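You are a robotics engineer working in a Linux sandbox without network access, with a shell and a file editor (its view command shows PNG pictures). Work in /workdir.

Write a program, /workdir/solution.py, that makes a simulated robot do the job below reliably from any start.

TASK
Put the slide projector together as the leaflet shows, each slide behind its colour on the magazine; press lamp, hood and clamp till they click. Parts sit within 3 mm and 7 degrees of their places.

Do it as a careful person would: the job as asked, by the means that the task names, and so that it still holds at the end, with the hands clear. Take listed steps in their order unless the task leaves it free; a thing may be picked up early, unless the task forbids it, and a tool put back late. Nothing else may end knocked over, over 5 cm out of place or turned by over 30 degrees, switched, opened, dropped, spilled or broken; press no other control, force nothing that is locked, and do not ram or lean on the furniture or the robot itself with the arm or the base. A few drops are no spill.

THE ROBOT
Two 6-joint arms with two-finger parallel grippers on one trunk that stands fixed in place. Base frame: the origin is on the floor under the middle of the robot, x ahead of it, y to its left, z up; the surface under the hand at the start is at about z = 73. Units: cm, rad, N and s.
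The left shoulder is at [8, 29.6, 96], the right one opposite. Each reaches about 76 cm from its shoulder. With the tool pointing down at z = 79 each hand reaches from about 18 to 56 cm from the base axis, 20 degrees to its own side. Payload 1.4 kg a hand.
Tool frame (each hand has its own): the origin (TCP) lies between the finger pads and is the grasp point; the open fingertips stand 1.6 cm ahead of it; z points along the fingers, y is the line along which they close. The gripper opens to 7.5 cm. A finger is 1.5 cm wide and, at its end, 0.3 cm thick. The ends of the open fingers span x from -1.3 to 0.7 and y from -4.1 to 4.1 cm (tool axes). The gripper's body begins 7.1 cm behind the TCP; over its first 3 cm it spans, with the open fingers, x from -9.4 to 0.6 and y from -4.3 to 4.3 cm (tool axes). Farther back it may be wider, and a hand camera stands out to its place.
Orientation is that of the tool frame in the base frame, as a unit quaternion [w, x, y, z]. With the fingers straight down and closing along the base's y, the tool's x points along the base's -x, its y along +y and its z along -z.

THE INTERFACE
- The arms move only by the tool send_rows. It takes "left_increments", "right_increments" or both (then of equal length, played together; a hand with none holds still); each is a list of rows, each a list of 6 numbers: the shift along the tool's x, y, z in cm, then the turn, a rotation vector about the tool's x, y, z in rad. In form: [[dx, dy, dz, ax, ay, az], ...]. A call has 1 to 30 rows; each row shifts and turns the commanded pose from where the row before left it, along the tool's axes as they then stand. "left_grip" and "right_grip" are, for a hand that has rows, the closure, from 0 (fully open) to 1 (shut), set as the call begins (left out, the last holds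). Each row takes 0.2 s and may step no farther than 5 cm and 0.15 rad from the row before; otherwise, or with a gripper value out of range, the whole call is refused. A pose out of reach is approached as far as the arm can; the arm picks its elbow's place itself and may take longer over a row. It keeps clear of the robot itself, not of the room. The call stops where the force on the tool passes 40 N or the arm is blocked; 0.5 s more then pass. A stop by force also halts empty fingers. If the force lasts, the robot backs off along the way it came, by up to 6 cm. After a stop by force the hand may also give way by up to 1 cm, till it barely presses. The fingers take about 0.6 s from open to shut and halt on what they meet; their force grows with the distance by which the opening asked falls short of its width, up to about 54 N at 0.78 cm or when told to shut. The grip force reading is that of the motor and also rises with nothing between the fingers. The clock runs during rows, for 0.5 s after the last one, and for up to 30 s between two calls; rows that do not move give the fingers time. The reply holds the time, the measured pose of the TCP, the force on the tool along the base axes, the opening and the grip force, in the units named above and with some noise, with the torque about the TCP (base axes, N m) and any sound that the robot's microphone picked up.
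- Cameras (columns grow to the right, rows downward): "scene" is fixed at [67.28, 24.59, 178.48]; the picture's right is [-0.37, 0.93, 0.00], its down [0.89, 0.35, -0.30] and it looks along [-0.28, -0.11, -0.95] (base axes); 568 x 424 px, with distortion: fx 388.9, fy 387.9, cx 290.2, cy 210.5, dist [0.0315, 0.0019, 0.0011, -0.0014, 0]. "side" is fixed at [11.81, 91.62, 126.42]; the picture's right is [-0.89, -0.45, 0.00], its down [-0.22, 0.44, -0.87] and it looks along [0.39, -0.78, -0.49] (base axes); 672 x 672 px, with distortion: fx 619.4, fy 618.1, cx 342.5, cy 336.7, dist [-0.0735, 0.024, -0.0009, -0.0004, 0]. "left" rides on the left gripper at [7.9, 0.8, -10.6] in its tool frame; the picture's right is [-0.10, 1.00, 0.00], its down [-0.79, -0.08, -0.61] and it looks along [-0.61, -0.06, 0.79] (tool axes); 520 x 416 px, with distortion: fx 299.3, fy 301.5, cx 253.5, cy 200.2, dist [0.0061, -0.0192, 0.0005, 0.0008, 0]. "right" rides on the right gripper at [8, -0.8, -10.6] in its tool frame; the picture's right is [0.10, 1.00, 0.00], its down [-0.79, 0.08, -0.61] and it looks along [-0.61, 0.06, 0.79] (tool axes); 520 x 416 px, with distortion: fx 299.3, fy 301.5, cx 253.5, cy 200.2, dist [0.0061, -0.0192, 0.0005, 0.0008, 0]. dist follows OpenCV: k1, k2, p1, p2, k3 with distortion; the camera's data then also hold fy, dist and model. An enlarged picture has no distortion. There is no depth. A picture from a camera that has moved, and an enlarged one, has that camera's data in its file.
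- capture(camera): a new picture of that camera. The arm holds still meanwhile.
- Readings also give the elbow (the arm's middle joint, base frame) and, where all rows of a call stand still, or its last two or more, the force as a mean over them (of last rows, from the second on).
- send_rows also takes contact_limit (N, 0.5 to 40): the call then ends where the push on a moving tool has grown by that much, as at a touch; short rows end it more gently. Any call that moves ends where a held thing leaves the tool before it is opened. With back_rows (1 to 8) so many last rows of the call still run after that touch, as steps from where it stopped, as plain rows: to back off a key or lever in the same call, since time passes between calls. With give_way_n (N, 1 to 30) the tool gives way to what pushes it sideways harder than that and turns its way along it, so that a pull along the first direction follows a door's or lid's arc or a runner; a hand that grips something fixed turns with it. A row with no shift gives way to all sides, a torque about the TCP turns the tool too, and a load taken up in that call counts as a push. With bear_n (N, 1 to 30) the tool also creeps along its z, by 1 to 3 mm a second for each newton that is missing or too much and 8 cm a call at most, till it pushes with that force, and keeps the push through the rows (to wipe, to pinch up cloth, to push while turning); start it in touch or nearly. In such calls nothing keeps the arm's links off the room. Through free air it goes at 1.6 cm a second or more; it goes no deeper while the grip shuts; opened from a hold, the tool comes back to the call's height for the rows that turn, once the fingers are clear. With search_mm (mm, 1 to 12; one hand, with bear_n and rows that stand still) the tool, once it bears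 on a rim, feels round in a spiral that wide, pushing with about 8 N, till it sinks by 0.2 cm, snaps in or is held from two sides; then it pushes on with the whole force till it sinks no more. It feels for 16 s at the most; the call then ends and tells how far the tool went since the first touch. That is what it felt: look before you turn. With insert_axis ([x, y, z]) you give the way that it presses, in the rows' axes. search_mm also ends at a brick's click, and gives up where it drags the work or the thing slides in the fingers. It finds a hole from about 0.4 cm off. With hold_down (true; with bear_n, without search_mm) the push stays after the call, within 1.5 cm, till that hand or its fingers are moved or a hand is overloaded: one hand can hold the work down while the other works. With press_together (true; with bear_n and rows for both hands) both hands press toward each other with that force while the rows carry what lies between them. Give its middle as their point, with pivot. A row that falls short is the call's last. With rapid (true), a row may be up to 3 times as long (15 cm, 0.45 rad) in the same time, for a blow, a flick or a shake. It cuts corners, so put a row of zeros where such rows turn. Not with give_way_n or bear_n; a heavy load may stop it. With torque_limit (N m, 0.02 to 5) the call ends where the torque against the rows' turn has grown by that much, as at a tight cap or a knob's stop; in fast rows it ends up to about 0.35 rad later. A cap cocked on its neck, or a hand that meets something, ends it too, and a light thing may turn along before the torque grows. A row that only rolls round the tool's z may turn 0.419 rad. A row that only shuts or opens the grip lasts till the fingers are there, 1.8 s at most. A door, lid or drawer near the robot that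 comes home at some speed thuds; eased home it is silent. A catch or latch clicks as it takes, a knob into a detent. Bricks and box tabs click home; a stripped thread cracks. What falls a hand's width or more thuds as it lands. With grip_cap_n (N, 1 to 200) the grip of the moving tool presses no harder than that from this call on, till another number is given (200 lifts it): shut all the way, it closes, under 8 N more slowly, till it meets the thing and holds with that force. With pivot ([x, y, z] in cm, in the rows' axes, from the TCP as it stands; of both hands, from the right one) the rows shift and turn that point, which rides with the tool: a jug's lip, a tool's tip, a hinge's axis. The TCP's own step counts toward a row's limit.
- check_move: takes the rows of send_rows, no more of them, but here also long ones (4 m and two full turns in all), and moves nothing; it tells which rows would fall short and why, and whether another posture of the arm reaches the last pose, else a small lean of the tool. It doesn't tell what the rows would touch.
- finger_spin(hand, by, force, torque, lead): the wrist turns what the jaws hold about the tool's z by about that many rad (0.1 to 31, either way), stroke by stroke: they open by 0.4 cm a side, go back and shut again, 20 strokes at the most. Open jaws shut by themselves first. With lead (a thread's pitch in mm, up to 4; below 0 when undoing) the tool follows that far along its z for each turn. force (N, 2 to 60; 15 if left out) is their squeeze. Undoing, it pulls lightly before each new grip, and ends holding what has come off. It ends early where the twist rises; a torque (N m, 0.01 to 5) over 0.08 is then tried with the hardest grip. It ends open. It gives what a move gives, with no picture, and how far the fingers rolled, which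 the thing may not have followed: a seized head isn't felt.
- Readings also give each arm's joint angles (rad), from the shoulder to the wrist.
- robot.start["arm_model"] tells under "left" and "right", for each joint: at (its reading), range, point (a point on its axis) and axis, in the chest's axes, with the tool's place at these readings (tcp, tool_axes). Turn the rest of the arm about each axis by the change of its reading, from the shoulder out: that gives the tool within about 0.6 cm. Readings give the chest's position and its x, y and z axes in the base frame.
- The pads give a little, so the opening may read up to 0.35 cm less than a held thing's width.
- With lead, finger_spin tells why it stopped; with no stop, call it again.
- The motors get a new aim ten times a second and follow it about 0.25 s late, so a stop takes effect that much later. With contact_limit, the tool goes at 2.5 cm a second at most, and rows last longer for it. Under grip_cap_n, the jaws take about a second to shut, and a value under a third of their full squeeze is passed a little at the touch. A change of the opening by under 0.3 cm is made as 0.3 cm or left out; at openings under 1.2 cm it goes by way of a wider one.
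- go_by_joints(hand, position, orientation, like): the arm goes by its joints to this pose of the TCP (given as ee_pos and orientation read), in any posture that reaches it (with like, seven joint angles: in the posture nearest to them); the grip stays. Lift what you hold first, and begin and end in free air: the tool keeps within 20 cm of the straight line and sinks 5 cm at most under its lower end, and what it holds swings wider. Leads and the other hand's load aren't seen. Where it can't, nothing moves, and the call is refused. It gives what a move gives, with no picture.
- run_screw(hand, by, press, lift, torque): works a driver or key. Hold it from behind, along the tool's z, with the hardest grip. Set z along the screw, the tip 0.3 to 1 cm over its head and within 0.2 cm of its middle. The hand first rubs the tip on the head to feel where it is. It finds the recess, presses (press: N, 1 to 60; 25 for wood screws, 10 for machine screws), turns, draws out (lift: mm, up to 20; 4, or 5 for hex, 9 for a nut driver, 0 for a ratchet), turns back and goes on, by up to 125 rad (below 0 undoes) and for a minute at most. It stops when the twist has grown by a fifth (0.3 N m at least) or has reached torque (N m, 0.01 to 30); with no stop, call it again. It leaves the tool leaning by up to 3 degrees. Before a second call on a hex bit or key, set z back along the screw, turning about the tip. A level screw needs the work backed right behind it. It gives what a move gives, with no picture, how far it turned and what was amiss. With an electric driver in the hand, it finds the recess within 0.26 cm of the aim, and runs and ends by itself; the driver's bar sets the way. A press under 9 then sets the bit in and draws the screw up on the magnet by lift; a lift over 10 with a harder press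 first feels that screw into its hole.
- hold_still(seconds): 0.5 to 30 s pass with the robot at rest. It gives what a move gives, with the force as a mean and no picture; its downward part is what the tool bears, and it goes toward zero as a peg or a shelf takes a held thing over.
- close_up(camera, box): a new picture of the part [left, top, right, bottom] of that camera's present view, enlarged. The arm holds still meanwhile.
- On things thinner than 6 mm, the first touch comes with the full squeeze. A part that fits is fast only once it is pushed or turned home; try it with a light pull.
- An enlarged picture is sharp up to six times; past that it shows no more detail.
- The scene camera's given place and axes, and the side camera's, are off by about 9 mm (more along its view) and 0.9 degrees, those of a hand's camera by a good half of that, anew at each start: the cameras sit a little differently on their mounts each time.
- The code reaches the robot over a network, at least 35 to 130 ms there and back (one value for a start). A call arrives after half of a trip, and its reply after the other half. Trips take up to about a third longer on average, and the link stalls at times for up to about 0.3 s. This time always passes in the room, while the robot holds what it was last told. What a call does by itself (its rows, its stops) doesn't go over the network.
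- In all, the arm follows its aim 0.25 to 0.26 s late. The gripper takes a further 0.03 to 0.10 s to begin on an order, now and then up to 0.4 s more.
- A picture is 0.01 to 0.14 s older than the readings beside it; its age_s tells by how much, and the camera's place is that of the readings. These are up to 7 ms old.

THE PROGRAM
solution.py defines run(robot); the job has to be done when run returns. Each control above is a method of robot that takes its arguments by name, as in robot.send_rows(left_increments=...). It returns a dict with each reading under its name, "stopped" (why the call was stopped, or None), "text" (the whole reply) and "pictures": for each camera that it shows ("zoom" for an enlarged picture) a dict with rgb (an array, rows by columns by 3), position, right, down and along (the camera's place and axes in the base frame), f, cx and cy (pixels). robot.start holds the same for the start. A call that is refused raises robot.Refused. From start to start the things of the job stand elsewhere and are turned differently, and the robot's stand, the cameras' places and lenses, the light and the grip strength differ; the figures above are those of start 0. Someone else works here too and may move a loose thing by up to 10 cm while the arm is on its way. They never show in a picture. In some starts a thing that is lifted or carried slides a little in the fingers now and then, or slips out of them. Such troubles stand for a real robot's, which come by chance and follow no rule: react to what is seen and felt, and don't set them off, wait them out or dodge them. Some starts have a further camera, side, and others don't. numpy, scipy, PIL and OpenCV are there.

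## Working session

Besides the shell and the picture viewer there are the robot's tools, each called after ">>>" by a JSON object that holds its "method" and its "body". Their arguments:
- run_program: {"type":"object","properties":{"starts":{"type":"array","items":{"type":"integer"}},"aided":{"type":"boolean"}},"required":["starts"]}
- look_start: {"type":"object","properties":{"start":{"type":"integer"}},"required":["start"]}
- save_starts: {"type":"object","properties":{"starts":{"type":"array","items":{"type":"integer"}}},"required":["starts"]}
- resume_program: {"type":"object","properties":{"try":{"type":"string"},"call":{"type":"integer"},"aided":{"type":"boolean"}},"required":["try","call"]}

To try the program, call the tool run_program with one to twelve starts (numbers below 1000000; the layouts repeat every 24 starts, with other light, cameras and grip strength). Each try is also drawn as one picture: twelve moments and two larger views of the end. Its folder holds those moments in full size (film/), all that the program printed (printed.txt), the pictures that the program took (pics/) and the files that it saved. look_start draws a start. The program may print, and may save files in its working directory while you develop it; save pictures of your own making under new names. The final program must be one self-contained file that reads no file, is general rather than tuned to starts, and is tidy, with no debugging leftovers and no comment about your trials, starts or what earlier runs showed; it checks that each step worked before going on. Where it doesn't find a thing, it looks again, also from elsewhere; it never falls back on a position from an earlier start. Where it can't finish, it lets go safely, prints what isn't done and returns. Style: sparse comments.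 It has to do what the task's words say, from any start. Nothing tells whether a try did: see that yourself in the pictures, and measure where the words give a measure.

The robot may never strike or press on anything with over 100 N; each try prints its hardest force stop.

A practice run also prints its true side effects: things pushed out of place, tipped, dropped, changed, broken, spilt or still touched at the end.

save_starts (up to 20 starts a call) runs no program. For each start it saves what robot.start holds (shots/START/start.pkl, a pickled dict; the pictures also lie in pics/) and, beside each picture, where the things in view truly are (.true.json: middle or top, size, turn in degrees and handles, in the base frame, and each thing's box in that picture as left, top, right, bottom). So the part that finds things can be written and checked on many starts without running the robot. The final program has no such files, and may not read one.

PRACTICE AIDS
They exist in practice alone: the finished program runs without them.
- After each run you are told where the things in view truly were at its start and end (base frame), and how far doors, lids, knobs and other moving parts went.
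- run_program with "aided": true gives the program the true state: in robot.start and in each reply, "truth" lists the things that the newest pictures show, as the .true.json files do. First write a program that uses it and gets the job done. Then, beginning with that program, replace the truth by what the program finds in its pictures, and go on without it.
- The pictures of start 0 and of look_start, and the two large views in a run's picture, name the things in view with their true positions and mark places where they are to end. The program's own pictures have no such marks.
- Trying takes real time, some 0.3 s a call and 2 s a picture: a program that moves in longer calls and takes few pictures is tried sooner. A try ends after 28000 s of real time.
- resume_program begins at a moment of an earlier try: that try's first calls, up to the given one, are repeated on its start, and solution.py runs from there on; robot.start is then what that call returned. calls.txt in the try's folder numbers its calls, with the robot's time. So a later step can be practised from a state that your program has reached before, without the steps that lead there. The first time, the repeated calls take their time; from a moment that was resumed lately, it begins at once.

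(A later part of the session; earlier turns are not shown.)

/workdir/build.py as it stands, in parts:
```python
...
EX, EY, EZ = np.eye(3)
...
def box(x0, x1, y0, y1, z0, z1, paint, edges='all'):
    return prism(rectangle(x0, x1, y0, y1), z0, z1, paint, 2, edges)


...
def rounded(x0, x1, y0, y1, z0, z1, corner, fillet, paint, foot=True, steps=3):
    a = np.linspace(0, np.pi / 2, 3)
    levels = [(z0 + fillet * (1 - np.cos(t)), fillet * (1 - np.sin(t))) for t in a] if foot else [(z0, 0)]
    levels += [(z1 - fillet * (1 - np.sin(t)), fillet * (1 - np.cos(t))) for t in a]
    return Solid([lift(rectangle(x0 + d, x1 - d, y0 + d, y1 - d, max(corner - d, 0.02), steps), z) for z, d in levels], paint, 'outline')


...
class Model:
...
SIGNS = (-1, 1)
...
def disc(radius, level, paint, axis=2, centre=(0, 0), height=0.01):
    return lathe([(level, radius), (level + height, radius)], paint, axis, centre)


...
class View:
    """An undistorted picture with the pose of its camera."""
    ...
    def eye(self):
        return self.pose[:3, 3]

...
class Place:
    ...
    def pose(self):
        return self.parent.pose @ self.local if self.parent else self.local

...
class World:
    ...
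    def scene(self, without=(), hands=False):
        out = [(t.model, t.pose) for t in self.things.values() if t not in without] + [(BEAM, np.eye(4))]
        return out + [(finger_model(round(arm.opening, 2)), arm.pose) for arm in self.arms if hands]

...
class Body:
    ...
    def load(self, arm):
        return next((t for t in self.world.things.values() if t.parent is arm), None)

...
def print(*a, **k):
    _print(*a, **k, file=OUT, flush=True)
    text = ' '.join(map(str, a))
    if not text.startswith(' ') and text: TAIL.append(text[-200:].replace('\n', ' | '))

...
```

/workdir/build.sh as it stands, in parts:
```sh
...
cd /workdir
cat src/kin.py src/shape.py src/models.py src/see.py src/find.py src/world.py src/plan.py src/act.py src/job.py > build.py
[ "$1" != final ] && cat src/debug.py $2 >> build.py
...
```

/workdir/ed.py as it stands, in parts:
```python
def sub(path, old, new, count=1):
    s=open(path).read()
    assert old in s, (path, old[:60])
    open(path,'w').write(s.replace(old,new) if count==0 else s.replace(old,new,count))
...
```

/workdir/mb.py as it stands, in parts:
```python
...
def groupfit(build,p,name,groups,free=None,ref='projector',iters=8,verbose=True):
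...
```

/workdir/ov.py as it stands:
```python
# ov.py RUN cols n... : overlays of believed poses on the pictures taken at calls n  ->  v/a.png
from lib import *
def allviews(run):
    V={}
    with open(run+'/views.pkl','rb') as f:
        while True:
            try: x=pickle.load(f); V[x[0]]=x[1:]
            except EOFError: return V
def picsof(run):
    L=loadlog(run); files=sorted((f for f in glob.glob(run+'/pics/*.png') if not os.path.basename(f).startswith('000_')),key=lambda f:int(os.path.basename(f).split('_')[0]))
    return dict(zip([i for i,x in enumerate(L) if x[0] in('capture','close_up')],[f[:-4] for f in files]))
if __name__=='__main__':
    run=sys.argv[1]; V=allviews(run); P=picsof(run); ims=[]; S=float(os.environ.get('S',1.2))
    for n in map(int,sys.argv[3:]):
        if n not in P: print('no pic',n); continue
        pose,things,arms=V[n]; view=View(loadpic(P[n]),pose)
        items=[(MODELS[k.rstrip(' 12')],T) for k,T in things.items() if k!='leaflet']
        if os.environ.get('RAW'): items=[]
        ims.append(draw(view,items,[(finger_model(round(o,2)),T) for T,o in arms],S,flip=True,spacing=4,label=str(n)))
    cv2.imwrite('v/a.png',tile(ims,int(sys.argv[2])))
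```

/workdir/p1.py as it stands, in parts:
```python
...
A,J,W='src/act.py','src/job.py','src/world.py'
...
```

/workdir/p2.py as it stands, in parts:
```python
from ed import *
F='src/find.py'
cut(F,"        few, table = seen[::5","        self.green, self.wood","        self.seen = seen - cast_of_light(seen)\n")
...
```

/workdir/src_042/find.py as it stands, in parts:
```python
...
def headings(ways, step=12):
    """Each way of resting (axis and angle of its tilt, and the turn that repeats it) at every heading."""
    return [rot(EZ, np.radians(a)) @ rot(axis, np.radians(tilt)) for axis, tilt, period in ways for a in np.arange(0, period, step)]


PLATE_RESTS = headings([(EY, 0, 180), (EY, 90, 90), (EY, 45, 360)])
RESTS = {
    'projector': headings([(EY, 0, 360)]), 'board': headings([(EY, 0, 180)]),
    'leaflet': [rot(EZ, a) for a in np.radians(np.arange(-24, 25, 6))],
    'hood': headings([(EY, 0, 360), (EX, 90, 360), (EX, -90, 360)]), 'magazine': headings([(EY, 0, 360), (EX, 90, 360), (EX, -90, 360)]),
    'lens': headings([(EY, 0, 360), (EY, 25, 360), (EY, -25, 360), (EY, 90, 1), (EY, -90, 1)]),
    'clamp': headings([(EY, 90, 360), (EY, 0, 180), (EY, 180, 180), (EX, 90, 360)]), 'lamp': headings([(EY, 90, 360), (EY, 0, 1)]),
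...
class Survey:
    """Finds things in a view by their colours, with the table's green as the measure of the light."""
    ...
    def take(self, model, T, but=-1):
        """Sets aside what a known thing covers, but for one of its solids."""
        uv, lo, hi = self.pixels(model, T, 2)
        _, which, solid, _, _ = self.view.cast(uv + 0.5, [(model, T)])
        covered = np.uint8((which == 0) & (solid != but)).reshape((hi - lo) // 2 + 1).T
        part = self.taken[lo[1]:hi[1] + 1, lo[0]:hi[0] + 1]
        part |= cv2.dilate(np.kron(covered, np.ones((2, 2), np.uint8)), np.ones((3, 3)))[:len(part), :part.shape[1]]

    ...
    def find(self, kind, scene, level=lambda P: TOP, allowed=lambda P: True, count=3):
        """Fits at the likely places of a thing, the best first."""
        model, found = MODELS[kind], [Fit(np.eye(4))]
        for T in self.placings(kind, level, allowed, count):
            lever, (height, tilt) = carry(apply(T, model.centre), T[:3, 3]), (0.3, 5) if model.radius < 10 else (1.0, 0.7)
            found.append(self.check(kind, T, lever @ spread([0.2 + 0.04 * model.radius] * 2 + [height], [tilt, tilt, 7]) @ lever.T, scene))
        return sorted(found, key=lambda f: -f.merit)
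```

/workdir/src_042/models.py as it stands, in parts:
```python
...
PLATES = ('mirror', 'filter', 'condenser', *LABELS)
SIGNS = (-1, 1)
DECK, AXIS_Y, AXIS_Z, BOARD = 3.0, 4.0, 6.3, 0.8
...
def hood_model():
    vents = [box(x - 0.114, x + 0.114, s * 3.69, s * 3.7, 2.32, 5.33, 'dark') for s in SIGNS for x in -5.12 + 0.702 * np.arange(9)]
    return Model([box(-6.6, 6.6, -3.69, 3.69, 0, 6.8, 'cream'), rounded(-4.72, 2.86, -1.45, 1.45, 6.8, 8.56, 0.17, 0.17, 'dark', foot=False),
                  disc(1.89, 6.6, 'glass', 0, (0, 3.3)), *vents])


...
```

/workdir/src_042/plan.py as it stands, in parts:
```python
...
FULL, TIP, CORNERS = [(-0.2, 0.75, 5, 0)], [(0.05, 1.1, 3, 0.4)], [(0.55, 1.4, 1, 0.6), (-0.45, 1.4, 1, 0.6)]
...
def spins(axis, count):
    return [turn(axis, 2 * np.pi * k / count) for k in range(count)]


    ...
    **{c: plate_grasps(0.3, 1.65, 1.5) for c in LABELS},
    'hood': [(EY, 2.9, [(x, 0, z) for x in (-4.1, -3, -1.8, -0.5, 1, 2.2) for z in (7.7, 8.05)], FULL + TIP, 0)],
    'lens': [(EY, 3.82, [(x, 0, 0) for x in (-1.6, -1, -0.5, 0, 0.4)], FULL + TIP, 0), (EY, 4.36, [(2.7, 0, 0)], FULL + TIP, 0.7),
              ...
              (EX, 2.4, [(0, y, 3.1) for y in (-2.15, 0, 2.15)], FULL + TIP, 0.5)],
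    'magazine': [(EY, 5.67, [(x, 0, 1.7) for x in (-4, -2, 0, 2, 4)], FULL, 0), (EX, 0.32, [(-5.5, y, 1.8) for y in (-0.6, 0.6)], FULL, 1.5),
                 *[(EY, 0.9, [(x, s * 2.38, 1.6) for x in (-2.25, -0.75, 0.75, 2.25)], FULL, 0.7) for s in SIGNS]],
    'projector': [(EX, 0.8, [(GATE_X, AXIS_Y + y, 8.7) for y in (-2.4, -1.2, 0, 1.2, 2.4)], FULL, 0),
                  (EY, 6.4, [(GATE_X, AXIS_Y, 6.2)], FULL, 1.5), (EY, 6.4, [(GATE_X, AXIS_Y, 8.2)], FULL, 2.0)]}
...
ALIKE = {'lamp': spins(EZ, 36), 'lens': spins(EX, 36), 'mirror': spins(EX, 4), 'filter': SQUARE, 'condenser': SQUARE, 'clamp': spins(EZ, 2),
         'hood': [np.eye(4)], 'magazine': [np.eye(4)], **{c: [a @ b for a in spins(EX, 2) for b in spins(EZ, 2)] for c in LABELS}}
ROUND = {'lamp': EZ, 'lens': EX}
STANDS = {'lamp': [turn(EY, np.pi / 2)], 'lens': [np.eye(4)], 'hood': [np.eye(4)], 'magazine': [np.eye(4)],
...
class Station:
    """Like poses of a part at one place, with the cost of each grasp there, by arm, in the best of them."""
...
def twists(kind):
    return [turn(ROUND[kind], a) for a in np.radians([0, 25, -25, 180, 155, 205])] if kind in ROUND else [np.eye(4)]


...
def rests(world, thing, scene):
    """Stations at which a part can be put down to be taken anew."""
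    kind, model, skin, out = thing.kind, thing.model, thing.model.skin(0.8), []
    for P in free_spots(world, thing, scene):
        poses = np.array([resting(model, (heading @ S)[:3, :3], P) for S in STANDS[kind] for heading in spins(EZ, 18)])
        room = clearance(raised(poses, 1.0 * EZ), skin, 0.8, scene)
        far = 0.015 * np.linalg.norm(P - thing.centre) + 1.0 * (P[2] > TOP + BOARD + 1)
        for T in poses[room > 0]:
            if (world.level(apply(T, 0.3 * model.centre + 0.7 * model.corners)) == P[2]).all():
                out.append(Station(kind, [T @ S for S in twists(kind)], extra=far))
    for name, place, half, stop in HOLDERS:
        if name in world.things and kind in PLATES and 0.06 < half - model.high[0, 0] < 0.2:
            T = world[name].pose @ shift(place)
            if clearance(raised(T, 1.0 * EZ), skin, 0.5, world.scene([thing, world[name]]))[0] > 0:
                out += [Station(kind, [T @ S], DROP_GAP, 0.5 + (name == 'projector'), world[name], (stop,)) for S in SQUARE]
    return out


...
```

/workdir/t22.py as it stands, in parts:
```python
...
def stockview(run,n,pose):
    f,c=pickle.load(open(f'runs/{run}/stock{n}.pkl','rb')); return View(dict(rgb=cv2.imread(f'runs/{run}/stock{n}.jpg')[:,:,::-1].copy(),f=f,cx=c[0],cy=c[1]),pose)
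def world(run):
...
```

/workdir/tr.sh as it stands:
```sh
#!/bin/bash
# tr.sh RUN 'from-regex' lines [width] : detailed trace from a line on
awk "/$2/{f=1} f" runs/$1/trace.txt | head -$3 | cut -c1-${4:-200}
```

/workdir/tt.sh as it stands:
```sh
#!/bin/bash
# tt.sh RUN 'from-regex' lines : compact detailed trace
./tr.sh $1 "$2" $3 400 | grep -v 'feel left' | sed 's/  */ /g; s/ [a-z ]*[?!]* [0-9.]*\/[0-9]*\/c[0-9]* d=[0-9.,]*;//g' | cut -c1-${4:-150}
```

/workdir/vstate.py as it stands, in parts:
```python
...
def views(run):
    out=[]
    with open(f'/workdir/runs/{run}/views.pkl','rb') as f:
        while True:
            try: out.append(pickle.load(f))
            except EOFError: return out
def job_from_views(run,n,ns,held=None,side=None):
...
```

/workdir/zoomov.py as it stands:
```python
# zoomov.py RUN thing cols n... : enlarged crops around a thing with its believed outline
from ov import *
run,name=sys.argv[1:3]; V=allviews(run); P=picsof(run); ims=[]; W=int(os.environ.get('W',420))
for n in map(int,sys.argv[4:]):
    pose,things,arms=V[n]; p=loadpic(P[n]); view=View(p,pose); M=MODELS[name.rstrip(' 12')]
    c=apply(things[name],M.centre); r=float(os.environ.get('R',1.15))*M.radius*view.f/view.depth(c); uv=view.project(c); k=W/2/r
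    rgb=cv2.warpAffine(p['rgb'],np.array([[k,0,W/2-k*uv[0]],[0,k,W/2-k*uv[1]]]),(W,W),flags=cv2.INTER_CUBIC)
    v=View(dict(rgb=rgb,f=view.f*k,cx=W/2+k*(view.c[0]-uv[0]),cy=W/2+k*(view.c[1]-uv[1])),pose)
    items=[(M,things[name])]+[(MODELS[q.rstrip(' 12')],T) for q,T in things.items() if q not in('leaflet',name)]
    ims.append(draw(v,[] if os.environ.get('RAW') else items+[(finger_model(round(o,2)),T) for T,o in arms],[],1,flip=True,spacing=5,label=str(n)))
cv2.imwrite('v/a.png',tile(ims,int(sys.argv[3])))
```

View /workdir/runs/047_start1042/film.png

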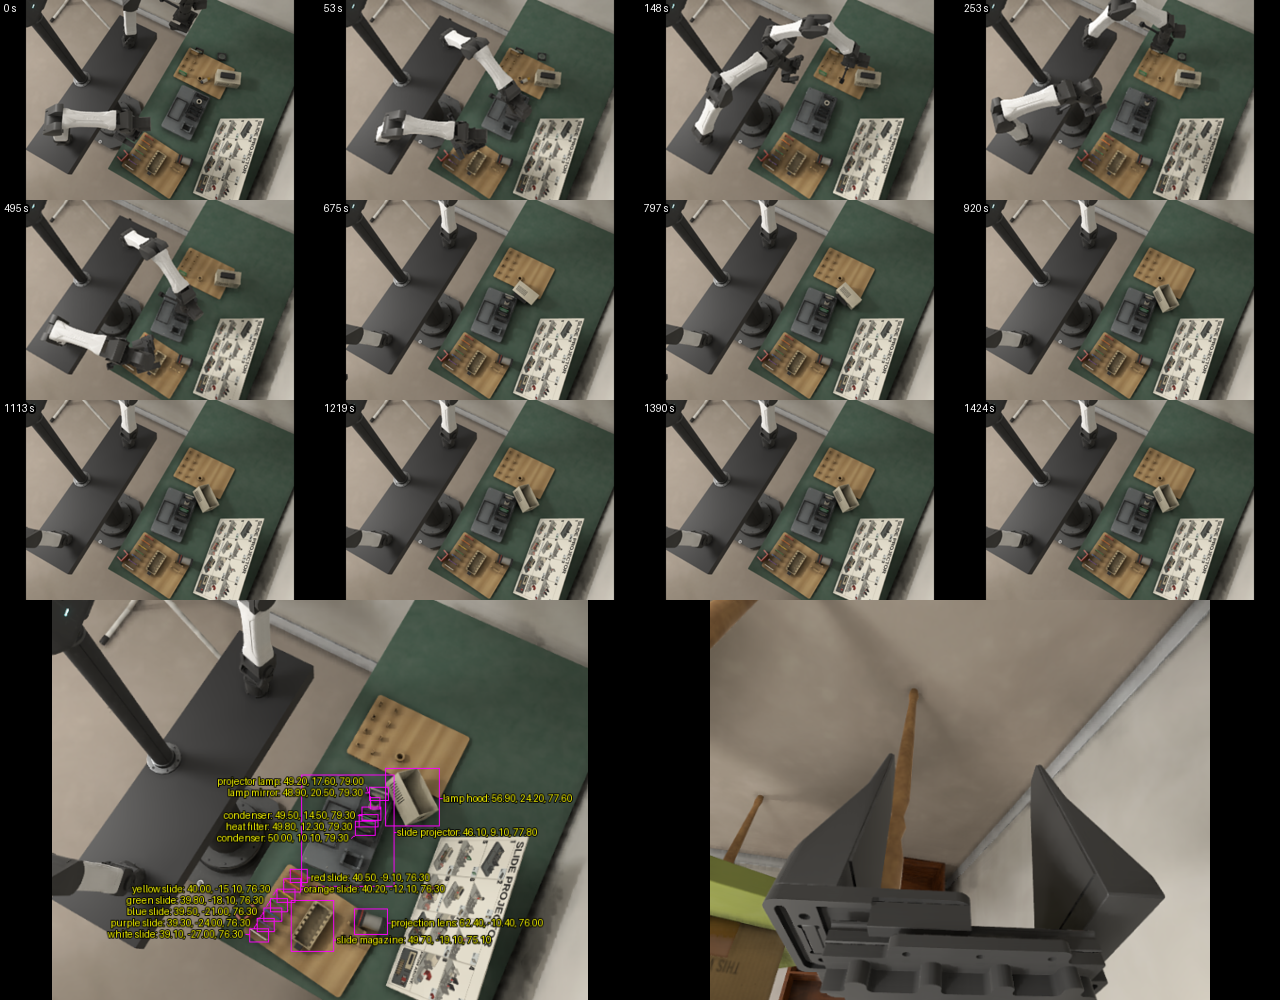

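```bash
cd /workdir && ls -d runs/0{22,23,28,30,39,40,41,47}_* | wc -l; grep -H 'slipped out' runs/0{22,23,28,30,39,40,41,47}_*/trace.txt | sed 's/runs.//; s/.trace.txt:the//; s/slipped.*//' | tr '\n' ';'; echo; ./tt.sh 047_start1042 'hood slipped' 700 150 | grep '\*hood\|shove\|found' | head -40
```

```text
85
022_start55 lens ;022_start57 clamp ;023_start51 clamp ;023_start65 hood ;030_start102 white ;040_start149 magazine ;040_start157 condenser 2 ;040_start167 lens ;041_start170 lamp ;041_start175 magazine ;041_start189 magazine ;047_start1016 hood ;047_start1032 condenser 2 ;047_start1032 clamp ;047_start1042 hood ;
found hood[49.8 26.3 76.9] missing []
 @278 *hood 0.75/477/c5 d=1.59,14.3
shove hood F=0.0 [49.8 27. 77.4] to [51.7 27. 77.4] by -1
found hood[52. 26.9 77.5] missing []
 @295 *hood 0.77/690/c13 d=0.68,8.4
shove hood F=0.0 [51.9 27.6 77.3] to [55.8 27.2 77.3] by -3
found hood[55.5 26.1 76.9] missing []
 @315 *hood 0.80/636/c3 d=1.12,9.7
shove hood F=0.0 [55.7 26.5 77.3] to [58.5 25.7 77.3] by -2
found hood[57.1 24.3 76.5] missing []
 @334 *hood 0.50/544/c14 d=2.12,18.7
shove hood F=5.5 [57.8 25.1 77.3] to [47.8 25. 77.3] by 3
found hood[57.7 25.6 76.9] missing []
 @351 *hood 0.80/569/c1 d=0.32,0.2
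shove hood F=5.5 [57.7 25.5 77.2] to [55. 26.6 77.2] by -2
found hood[57.6 25.6 76.9] missing []
 @369 *hood 0.75/815/c3 d=0.52,0.5
shove hood F=5.5 [57.6 25.6 77.3] to [54.9 26.7 77.3] by -2
found hood[57.3 25.7 76.9] missing []
found missing []
 @410 *hood 0.78/751/c1 d=0.08,0.2
shove hood F=0.0 [57.3 25.7 77.2] to [53.4 17.9 77.2] by -13
found hood[57.1 24.9 77.3] missing []
 @436 *hood 0.54/283/c10 d=2.41,12.1
 @439 *hood 0.53/243/c1 d=0.05,0.1
found missing []
 @455 *hood 0.47/241/c1 d=0.09,0.1
 @457 *hood 0.46/252/c1 d=0.06,0.1
found missing []
 @472 *hood 0.47/252/c0 d=0.01,0.1
 @474 *hood 0.42/268/c0 d=0.04,0.0
found missing []
 @490 *hood 0.60/269/c0 d=0.02,0.1
 @493 *hood 0.42/283/c1 d=0.07,0.1
found missing []
 @510 *hood 0.61/268/c0 d=0.03,0.1
 @513 *hood? 0.39/290/c2 d=0.05,0.1
found missing []
 @529 *hood 0.60/268/c0 d=0.03,0.1
 @532 *hood? 0.37/265/c2 d=0.06,0.1
```

```bash
cd /workdir && export OMP_NUM_THREADS=1 && W=500 R=1.25 python zoomov.py runs/047_start1042 hood 3 278 351 439 455 490 513
```

```text
(no output)
```

View /workdir/v/a.png

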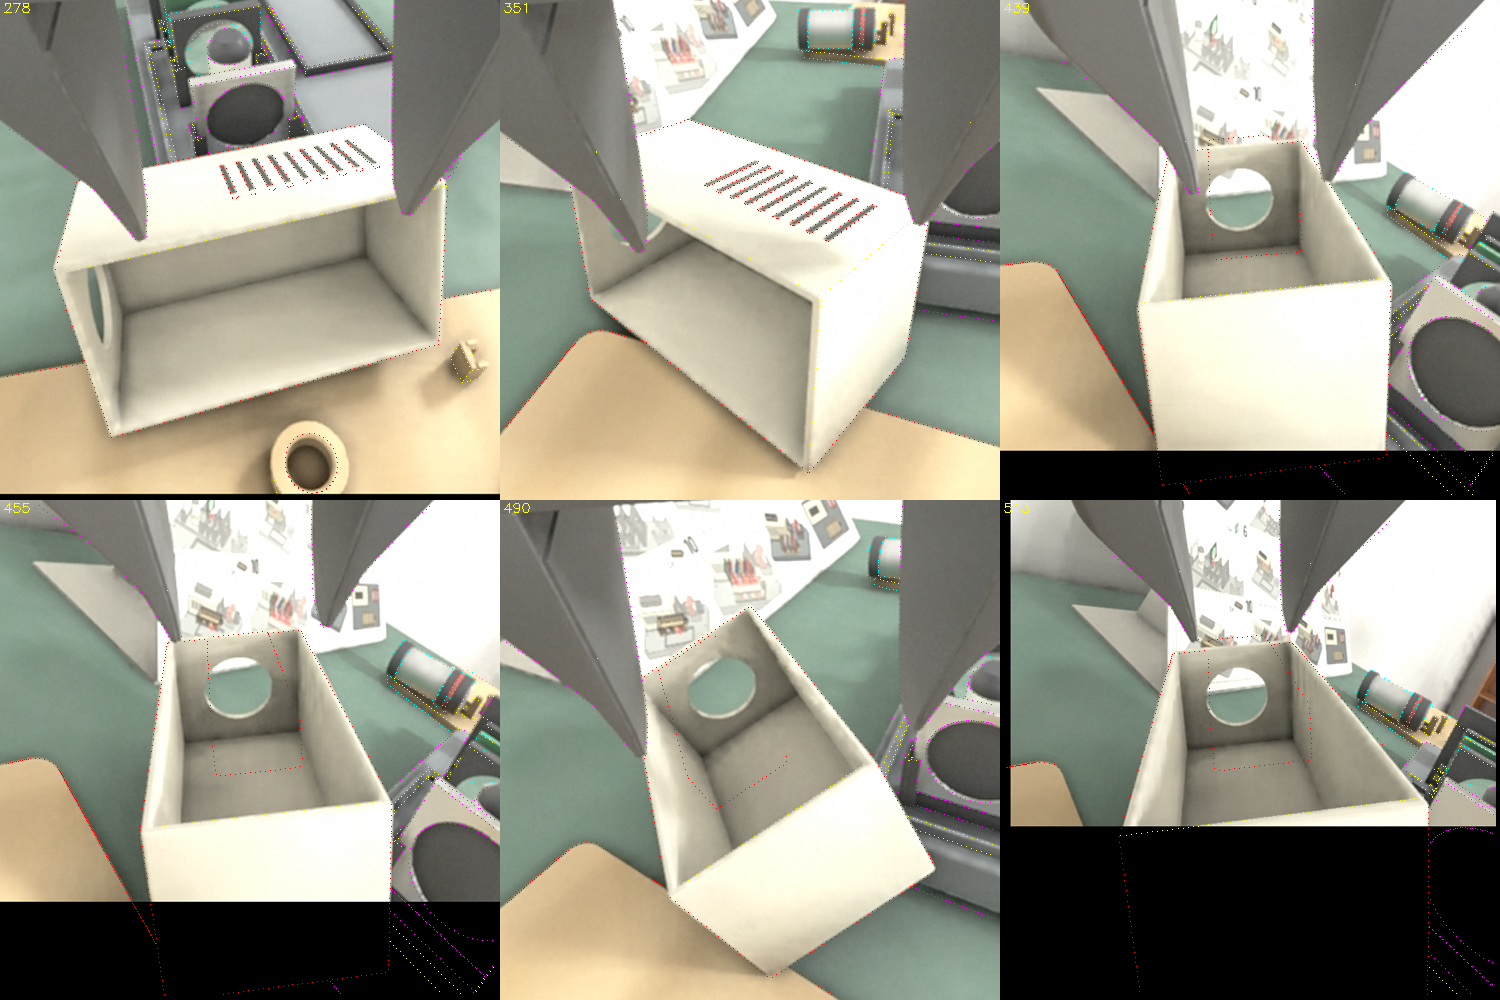

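```bash
cd /workdir && cat src/shape.py; cat mb.py
```

```text
NEAR, BUNCH = 2.5, 12


def bunched(P):
    """An order of points in which each run of BUNCH lies close together."""
    if len(P) <= BUNCH:
        return np.arange(len(P))
    halves = np.split(np.argsort(P[:, np.ptp(P, axis=0).argmax()], kind='stable'), [-(-len(P) // (2 * BUNCH)) * BUNCH])
    return np.concatenate([k[bunched(P[k])] for k in halves])


class Solid:
    """A convex body lofted through rings of points. Edges: 'all', 'outline' (rounded bodies) or 'none'."""

    def __init__(self, rings, paint, edges='all'):
        V = np.array(rings, float)
        m, n = V.shape[:2]
        N = np.roll(V, -1, 1)
        normals = np.concatenate([np.cross(N[1:] - V[:-1], V[1:] - N[:-1]).reshape(-1, 3), np.cross(V[[0, -1]], N[[0, -1]]).sum(1)])
        points = np.concatenate([V[:-1].reshape(-1, 3), V[[0, -1], 0]])
        self.points = V.reshape(-1, 3)
        normals = unit(normals)
        normals *= np.sign(((points - self.points.mean(0)) * normals).sum(1))[:, None]
        self.normals, self.offsets = normals, (normals @ self.points.T).max(1)
        side = np.arange((m - 1) * n).reshape(m - 1, n)
        faces = np.vstack([np.full(n, side.size), side, np.full(n, side.size + 1)])
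        self.a = np.concatenate([self.points, V[:-1].reshape(-1, 3)])
        self.b = np.concatenate([N.reshape(-1, 3), V[1:].reshape(-1, 3)])
        self.n1 = normals[np.concatenate([faces[:-1].ravel(), side.ravel()])]
        self.n2 = normals[np.concatenate([faces[1:].ravel(), np.roll(side, 1, 1).ravel()])]
        self.crease = ((self.n1 * self.n2).sum(1) < 0.88) & (edges == 'all')
        self.paint, self.drawn, self.slanted = paint, edges != 'none', n in (3, 24) and edges != 'none'


def lift(outline, z, axis=2):
    ring = np.column_stack([outline, np.full(len(outline), z)])
    return ring[:, [[2, 0, 1], [0, 2, 1], [0, 1, 2]][axis]]


def rectangle(x0, x1, y0, y1, radius=0.0, steps=4):
    (x0, x1), (y0, y1) = sorted((x0, x1)), sorted((y0, y1))
    if not radius:
        return np.array([[x1, y1], [x0, y1], [x0, y0], [x1, y0]])
    a = np.linspace(0, np.pi / 2, steps)
    corners = rectangle(x0 + radius, x1 - radius, y0 + radius, y1 - radius)
    return np.vstack([c + radius * np.column_stack([np.cos(a + k * np.pi / 2), np.sin(a + k * np.pi / 2)]) for k, c in enumerate(corners)])


def circle(radius, centre=(0, 0), n=24):
    a = np.arange(n) * 2 * np.pi / n
    return radius * np.column_stack([np.cos(a), np.sin(a)]) + centre


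def prism(outline, lo, hi, paint, axis=2, edges='all'):
    return Solid([lift(outline, lo, axis), lift(outline, hi, axis)], paint, edges)


def box(x0, x1, y0, y1, z0, z1, paint, edges='all'):
    return prism(rectangle(x0, x1, y0, y1), z0, z1, paint, 2, edges)


def bevelled(x0, x1, y0, y1, z0, z1, depth, cuts, paint):
    """A box whose end at z1 is drawn in by cuts = (at x0, at x1, at y0, at y1) over the last depth."""
    sx, sy, sz = np.sign([x1 - x0, y1 - y0, z1 - z0])
    foot, top = rectangle(x0, x1, y0, y1), rectangle(x0 + sx * cuts[0], x1 - sx * cuts[1], y0 + sy * cuts[2], y1 - sy * cuts[3])
    return Solid([lift(foot, z0), lift(foot, z1 - sz * depth), lift(top, z1)], paint)


def rounded(x0, x1, y0, y1, z0, z1, corner, fillet, paint, foot=True, steps=3):
    a = np.linspace(0, np.pi / 2, 3)
    levels = [(z0 + fillet * (1 - np.cos(t)), fillet * (1 - np.sin(t))) for t in a] if foot else [(z0, 0)]
    levels += [(z1 - fillet * (1 - np.sin(t)), fillet * (1 - np.cos(t))) for t in a]
    return Solid([lift(rectangle(x0 + d, x1 - d, y0 + d, y1 - d, max(corner - d, 0.02), steps), z) for z, d in levels], paint, 'outline')


def lathe(profile, paint, axis=2, centre=(0, 0), edges='all'):
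    return Solid([lift(circle(r, centre), z, axis) for z, r in profile], paint, edges)


class Model:
    def __init__(self, solids):
        self.solids = solids
        drawn = [(k, s) for k, s in enumerate(solids) if s.drawn] or [(0, solids[0])]
        for name in ('a', 'b', 'n1', 'n2', 'crease'):
            setattr(self, name, np.concatenate([getattr(s, name) for _, s in drawn]))
        self.owner = np.concatenate([np.full(len(s.a), k) for k, s in drawn])
        self.low = np.array([s.points.min(0) for s in solids])
        self.high = np.array([s.points.max(0) for s in solids])
        self.points = np.concatenate([s.points for s in solids])
        self.corners = np.array(list(product(*zip(self.low.min(0), self.high.max(0)))))
        self.centre = self.corners.mean(0)
        self.radius = np.linalg.norm(self.points - self.centre, axis=1).max()
        size = self.high - self.low
        area = np.bincount([PAINTS[s.paint] for s in solids], (size * np.roll(size, 1, 1)).sum(1))
        self.shares = {k: a / area.sum() for k, a in enumerate(area) if a and k > PAINTS['glass']}
        self.field = None

    def distance(self, P):
        """Distance of points from the body, up to NEAR, read from a grid that is made at first use."""
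        cell, corner = max(0.06, self.radius / 170), self.low.min(0) - NEAR
        if self.field is None:
            self.field = np.full(((self.high.max(0) + NEAR - corner) / cell + 1).astype(int), 100 * NEAR, np.uint8)
            for s, low, high in zip(self.solids, self.low, self.high):
                lo, hi = ((low - NEAR - corner) / cell + 1e-6).astype(int), ((high + NEAR - corner) / cell + 1 - 1e-6).astype(int)
                for first in range(lo[0], hi[0], 24):
                    part = self.field[first:min(first + 24, hi[0]), lo[1]:hi[1], lo[2]:hi[2]]
                    X = np.ix_(*[np.float32(c + cell * (a + np.arange(n))) for c, a, n in zip(corner, (first, *lo[1:]), part.shape)])
                    d = np.sqrt(sum(np.maximum(np.maximum(float(a) - x, x - float(b)), 0) ** 2 for x, a, b in zip(X, low, high)))
                    for n, offset in zip(s.normals.tolist(), s.offsets.tolist()) if s.slanted else ():
                        d = np.maximum(d, n[0] * X[0] + n[1] * X[1] + (n[2] * X[2] - offset))
                    part[:] = np.minimum(part, 100 * d + 0.5)
        i, j, k = np.moveaxis(((P - corner) / cell + 0.5).astype(np.int32), -1, 0)
        return self.field.ravel()[np.ravel_multi_index((i, j, k), self.field.shape, mode='clip')].astype(np.float32) / 100

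    @lru_cache(None)
    def skin(self, spacing):
        """Points along the edges and across the faces of the body."""
        out = []
        for s, low, high in zip(self.solids, self.low, self.high):
            grid = np.stack(np.meshgrid(*[np.linspace(a, b, int((b - a) / spacing) + 2) for a, b in zip(low, high)]), -1).reshape(-1, 3)
            depth = (grid @ s.normals.T - s.offsets).max(1)
            steps = np.linspace(0, 1, int((high - low).max() / spacing) + 2)[:, None, None]
            out += [grid[np.abs(depth) < 0.05], (s.a + steps * (s.b - s.a)).reshape(-1, 3)]
        out = np.concatenate(out)
        out = out[np.unique(np.rint(out / (0.8 * spacing)), axis=0, return_index=True)[1]]
        return out[bunched(out)]


def cast(origin, rays, scene):
    """First hits of unit rays on a list of (model, pose) before the table: range, model, solid, paint and normal."""
    n = len(rays)
    reach, normal = np.full(n, 1e4), np.tile(EZ, (n, 1))
    which, solid, paint = np.full(n, -1), np.full(n, -1), np.where(rays[:, 2] < -0.2, PAINTS['table'], 0)
    for k, (model, T) in enumerate(scene):
        o, D = (origin - T[:3, 3]) @ T[:3, :3], rays @ T[:3, :3]
        c = model.centre - o
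        near = np.flatnonzero(c @ c - (D @ c) ** 2 < model.radius ** 2)
        if not len(near):
            continue
        slope = (1 / (D[near] + 1e-9)).astype(np.float32)
        enter, leave = -np.inf, np.inf
        for i in range(3):
            t0 = (model.low[:, i] - o[i] - 1e-3).astype(np.float32)[:, None] * slope[:, i]
            t1 = (model.high[:, i] - o[i] + 1e-3).astype(np.float32)[:, None] * slope[:, i]
            enter, leave = np.maximum(enter, np.minimum(t0, t1)), np.minimum(leave, np.maximum(t0, t1))
        inside = (enter < leave) & (leave > 0) & (enter < reach[near])
        for j in np.flatnonzero(inside.any(1)):
            s, i = model.solids[j], near[inside[j]]
            along = D[i] @ s.normals.T + 1e-12
            t = (s.offsets - s.normals @ o) / along
            front = np.where(along < 0, t, -np.inf)
            face, first = front.argmax(1), front.max(1)
            hit = (first < np.where(along > 0, t, np.inf).min(1)) & (first > 0) & (first < reach[i] - 1e-4)
            i = i[hit]
            reach[i], which[i], solid[i], paint[i], normal[i] = first[hit], k, j, PAINTS[s.paint], s.normals[face[hit]] @ T[:3, :3].T
    return reach, which, solid, paint, normal
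# multi-view model fit: groups of views that share one pose of the thing relative to the projector
from ov import *
def groupfit(build,p,name,groups,free=None,ref='projector',iters=8,verbose=True):
    G=[]
    for run,ns in groups:
        V=allviews(run); P=picsof(run); g=[]
        for n in ns:
            pose,things,arms=V[n]; view=View(loadpic(P[n]),pose)
            oth=[(MODELS[k.rstrip(' 12')],T) for k,T in things.items() if k not in('leaflet',name,ref)]+[(finger_model(round(o,2)),T) for T,o in arms]
            r=fit(view,MODELS[ref],things[ref],spread(.15,.3),oth+[(MODELS[name.rstrip(' 12')],things[name])])
            C=inv(r.pose); view.pose=C@pose
            g.append((view,[(m,C@T) for m,T in oth]+[(MODELS[ref],np.eye(4))]))
            if n==ns[0]: T0=inv(things[ref])@things[name]
        G.append([g,T0])
    free=free or list(p); p=dict(p); p0=dict(p); n=len(free)
    for it,width in enumerate([5,4,3,2.5,2,1.5,1.3,1.2][:iters]):
        M=build(p); Ms=[build({**p,k:p[k]+.01}) for k in free]; data=[]
        for i,(g,T) in enumerate(G):
            for v,o in g:
                e=Edges(v,M,T,o,3,2500); P,uv,nm=e.place(v,T)
                Jp=np.stack([((e.place(v,T,m)[1]-uv)*nm).sum(1)/.01 for m in Ms],1)
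                data.append((i,np.hstack([Jp,jacobian(v,P,nm,T[:3,3])]),*peaks(e.profiles(v,uv,nm,int(3*width+2)),4),e.weight))
        x=np.zeros(n+6*len(G))
        for sub in range(5):
            H=np.diag(np.concatenate([np.full(n,1/.15**2),np.tile([3,3,3,300,300,300.],len(G))])); gv=np.zeros(len(x)); gv[:n]=[(p0[k]-p[k])/.15**2 for k in free]; sup=[]
            for i,J,pl,h,w in data:
                ix=np.r_[0:n,n+6*i:n+6*i+6]; f,t=nearest(pl,h,J@x[ix],width); ww=w*t/width**2*.3
                H[np.ix_(ix,ix)]+=(J.T*ww)@J; gv[ix]+=(J.T*ww)@f; sup.append(w@nearest(pl,h,J@x[ix],1.3)[1]/w.sum())
            x=np.linalg.solve(H,gv)
        for k,d in zip(free,x): p[k]+=d
        for i in range(len(G)): G[i][1]=moved(G[i][1],x[n+6*i:n+6*i+6])
    sd=np.sqrt(np.diag(np.linalg.inv(H)))[:n]
    print(np.round(sup,2)); print(', '.join(f'{k}={p[k]:.3f}'+('?' if s>.02 else '') for k,s in zip(free,sd)))
    if verbose:
        for g,T in G: print('  at',T[:3,3],'up',T[:3,2])
    return p,G
import re
def pairs(run,name):
    """consecutive views focused on the part during its own step"""
    out,cur,on=[],[],False
    for l in open(run+'/trace.txt'):
        if l.startswith(' == '): on=l.startswith(' == '+name+' ')
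        m=re.match(r'    @(\d+) .*\*'+name[:9]+' ',l)
        if m and on and 'projector 0' in l: cur.append(int(m[1]))
        elif cur:
            if len(cur)>1: out.append((run,cur))
            cur=[]
    return out
```

```bash
cd /workdir && export OMP_NUM_THREADS=1 && cat > t49.py <<'E'
from mb import *
def build(p):
    a,b,h,t,u,w=6.6,3.69,6.8,p['t'],p['u'],p['w']
    vents = [box(x - 0.114, x + 0.114, s * 3.69, s * 3.7, 2.32, 5.33, 'dark') for s in SIGNS for x in -5.12 + 0.702 * np.arange(9)]
    walls=[box(-a,a,s*(b-t),s*b,0,h,'cream') for s in SIGNS]+[box(s*(a-u),s*a,t-b,b-t,0,h,'cream') for s in SIGNS]+[box(u-a,a-u,t-b,b-t,h-w,h,'cream')]
    return Model([*walls, rounded(-4.72, 2.86, -1.45, 1.45, 6.8, 8.56, 0.17, 0.17, 'dark', foot=False), disc(1.89, a-u-0.01, 'glass', 0, (0, 3.3),u+0.02), *vents])
r='runs/047_start1042'
groupfit(build,dict(t=.27,u=.27,w=.27),'hood',[(r,[n]) for n in (278,295,315,351,369,410)])
E
python t49.py
```

```text
[0.71 0.73 0.76 0.73 0.78 0.78]
t=0.033, u=0.234, w=0.330?
  at [-21.559   5.75    6.053] up [ 0.923 -0.024 -0.385]
  at [-22.095   8.368   5.428] up [ 0.954 -0.125 -0.272]
  at [-20.326  12.758   5.848] up [ 0.884 -0.298 -0.36 ]
  at [-19.241  15.367   4.601] up [ 0.884 -0.46  -0.084]
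  at [-19.314  15.261   5.07 ] up [ 0.876 -0.456 -0.158]
  at [-19.37   15.035   5.181] up [ 0.871 -0.454 -0.189]
```

```bash
cd /workdir && export OMP_NUM_THREADS=1 OPENBLAS_NUM_THREADS=1 && python - <<'E'
from ed import *
sub('src/models.py','''    return Model([box(-6.6, 6.6, -3.69, 3.69, 0, 6.8, 'cream'), rounded(-4.72, 2.86, -1.45, 1.45, 6.8, 8.56, 0.17, 0.17, 'dark', foot=False),
                  disc(1.89, 6.6, 'glass', 0, (0, 3.3)), *vents])''','''    walls = [box(*span, 0, 6.8, 'cream') for s in SIGNS for span in ((-6.6, 6.6, s * 3.44, s * 3.69), (s * 6.35, s * 6.6, -3.44, 3.44))]
    handle = rounded(-4.72, 2.86, -1.45, 1.45, 6.8, 8.56, 0.17, 0.17, 'dark', foot=False)
    return Model([*walls, box(-6.35, 6.35, -3.44, 3.44, 6.55, 6.8, 'cream'), handle, disc(1.89, 6.34, 'glass', 0, (0, 3.3), 0.27), *vents])''')
sub('src/plan.py','''for z in (7.7, 8.05)], FULL + TIP, 0)],''','''for z in (7.7, 8.05)], FULL + TIP, 0),
             (EZ, 6.8, [(s * 5.7, t * 2.8, 3.4) for s in SIGNS for t in SIGNS], FULL, 0.5), (EX, 0.25, [(-6.475, y, 1.2) for y in (-1.2, 1.2)], FULL, 1),
             (EY, 0.25, [(x, s * 3.565, 1.2) for x in (-3, 0, 3) for s in SIGNS], FULL, 0.5)],''')
sub('src/plan.py','''[(x, 0, 1.7) for x in (-4, -2, 0, 2, 4)], FULL, 0), (EX, 0.32, [(-5.5, y, 1.8) for y in (-0.6, 0.6)], FULL, 1.5),
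''','''[(x, 0, 1.7) for x in (-4, -2, 0, 2, 4)], FULL, 0), (EX, 0.32, [(-5.5, y, 1.8) for y in (-0.6, 0.6)], FULL, 1.5),
                 (EY, 5.67, [(x, 0, 0.9) for x in (0, 2, 4)], FULL, 0.5), (EZ, 2.6, [(x, s * 2.0, 1.3) for x in (0.75, 3.75) for s in SIGNS], FULL, 0.5),
''')
sub('src/plan.py',"""'hood': [np.eye(4)], 'magazine': [np.eye(4)],
          'condenser'""","""'hood': spins(EY, 4), 'magazine': spins(EY, 4)[::3],
          'condenser'""")
sub('src/plan.py','''out.append(Station(kind, [T @ S for S in twists(kind)], extra=far))''','''out.append(Station(kind, [T @ S for S in twists(kind)], extra=far + 2 * (kind in UPRIGHT and T[2, 2] < 0.9)))''')
sub('src/find.py',"""    'hood': headings([(EY, 0, 360), (EX, 90, 360), (EX, -90, 360)]), 'magazine': headings([(EY, 0, 360), (EX, 90, 360), (EX, -90, 360)]),
""","""    'hood': headings([*BOX_RESTS, (EY, 90, 360), (EX, 135, 360), (EX, -135, 360)]), 'magazine': headings(BOX_RESTS),
""")
sub('src/find.py','''RESTS = {
''','''BOX_RESTS = [(EX, 0, 360), (EX, 90, 360), (EX, 180, 360), (EX, 270, 360), (EY, -90, 360)]
RESTS = {
''')
sub('src/models.py','''SIGNS = (-1, 1)''','''UPRIGHT = ('hood', 'magazine')
SIGNS = (-1, 1)''')
E
cat > t50.py <<'E'
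# merits of upright and toppled fits in saved stock pictures: python t50.py kind RUN:n ...
from lib import *
from vstate import *
import time
kind=sys.argv[1]
for a in sys.argv[2:]:
    run,_,n=a.split('/')[-1].partition(':'); n=int(n) if n else views(run)[0][0]
    job=job_from_views(run,n,globals()); W=job.world; pose=next(v for v in views(run) if v[0]==n)[1]
    f,c=pickle.load(open(f'runs/{run}/stock{n}.pkl','rb')); S=Survey(View(dict(rgb=cv2.imread(f'runs/{run}/stock{n}.jpg')[:,:,::-1],f=f,cx=c[0],cy=c[1]),pose))
    for t in W.things.values():
        if t.name!=kind and 'tray' not in t.name: S.take(t.model,t.pose,0 if t.name=='projector' else -1)
    t0=time.time(); F=S.find(kind,W.scene([W.things.get(kind)],True),W.level,in_range,4); seen=[]
    for r in F:
        k=tuple(r.pose[2,:3].round(0)+0)
        if k not in [s[0] for s in seen]: seen.append((k,r))
    print(run[9:],n,'%.1fs'%(time.time()-t0),*[f"{r.pose[2,:3].round(1)} m{r.merit:.2f} s{r.support:.2f}/{r.count};".replace('  ',' ') for k,r in seen[:3]])
E
python t50.py hood 047_start1042:{275,331,433,452} 047_start1016:196 runs/047_start10[2-6]* 2>&1 | cut -c1-170; ls runs/047_start1042/stock*.jpg | tr '\n' ' '; python t50.py magazine runs/047_* | cut -c1-170
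```

```text
1042 275 2.9s [-0.  1. -0.1] m0.99 s0.74/545; [ 0. -0. -1.] m0.63 s0.39/470; [-0.1 -1. -0.1] m0.54 s0.46/578;
1042 331 2.9s [-0.  1. -0.2] m0.98 s0.76/606; [ 0.  0.2 -1. ] m0.67 s0.43/450; [0. 0. 1.] m0.00 s0.00/0;
Traceback (most recent call last):
  File "/workdir/t50.py", line 8, in <module>
    job=job_from_views(run,n,globals()); W=job.world; pose=next(v for v in views(run) if v[0]==n)[1]
                                                           ~~~~^^^^^^^^^^^^^^^^^^^^^^^^^^^^^^^^^^
StopIteration
runs/047_start1042/stock275.jpg runs/047_start1042/stock293.jpg runs/047_start1042/stock312.jpg runs/047_start1042/stock331.jpg runs/047_start1042/stock348.jpg runs/047_start1042/stock367.jpg runs/047_start1042/stock384.jpg runs/047_start1042/stock400.jpg runs/047_start1042/stock434.jpg runs/047_start1042/stock453.jpg runs/047_start1042/stock470.jpg runs/047_start1042/stock487.jpg runs/047_start1042/stock507.jpg runs/047_start1042/stock526.jpg runs/047_start1042/stock545.jpg runs/047_start1042/stock564.jpg runs/047_start1042/stock571.jpg runs/047_start1042/stock587.jpg runs/047_start1042/stock613.jpg runs/047_start1042/stock630.jpg runs/047_start1042/stock650.jpg runs/047_start1042/stock669.jpg runs/047_start1042/stock687.jpg runs/047_start1042/stock707.jpg runs/047_start1042/stock726.jpg runs/047_start1042/stock9.jpg 1016 7 2.5s [0. 0. 1.] m0.87 s0.62/543; [-0.1 -0.1 -1. ] m0.83 s0.66/171; [ 0.1 -1.  0. ] m0.21 s0.23/458;
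1025 10 2.7s [ 0. -0. 1.] m0.84 s0.63/598; [-0.  0.1 -1. ] m0.80 s0.64/190; [ 0. -1. -0.1] m0.21 s0.23/499;
1029 9 2.4s [ 0. -0. 1.] m0.81 s0.66/671; [ 0. -0.1 -1. ] m0.73 s0.61/366; [0. 1. 0.1] m0.22 s0.28/242;
1032 11 2.3s [0. 0. 1.] m0.90 s0.66/754; [-0. -0. -1.] m0.83 s0.67/216;
1042 9 2.4s [-0. -0. -1.] m0.92 s0.79/160; [-0. -0. 1.] m0.89 s0.68/457;
1058 7 2.6s [ 0.1 0.1 -1. ] m0.84 s0.75/156; [ 0. -0. 1.] m0.83 s0.66/678; [-0. 1. -0.] m0.17 s0.21/252;
1061 10 2.4s [0. 0. 1.] m0.83 s0.61/692; [ 0. -0. -1.] m0.77 s0.62/221;
1087 11 2.6s [ 0.  0.1 -1. ] m0.91 s0.72/212; [-0. 0. 1.] m0.90 s0.63/638;
1091 9 2.5s [ 0. -0. 1.] m0.83 s0.62/618; [ 0. 0. -1.] m0.80 s0.62/272;
1094 9 2.7s [ 0. -0. 1.] m0.87 s0.67/671; [ 0.  0.1 -1. ] m0.84 s0.72/180; [1. 0. 0.1] m0.33 s0.38/116;
```

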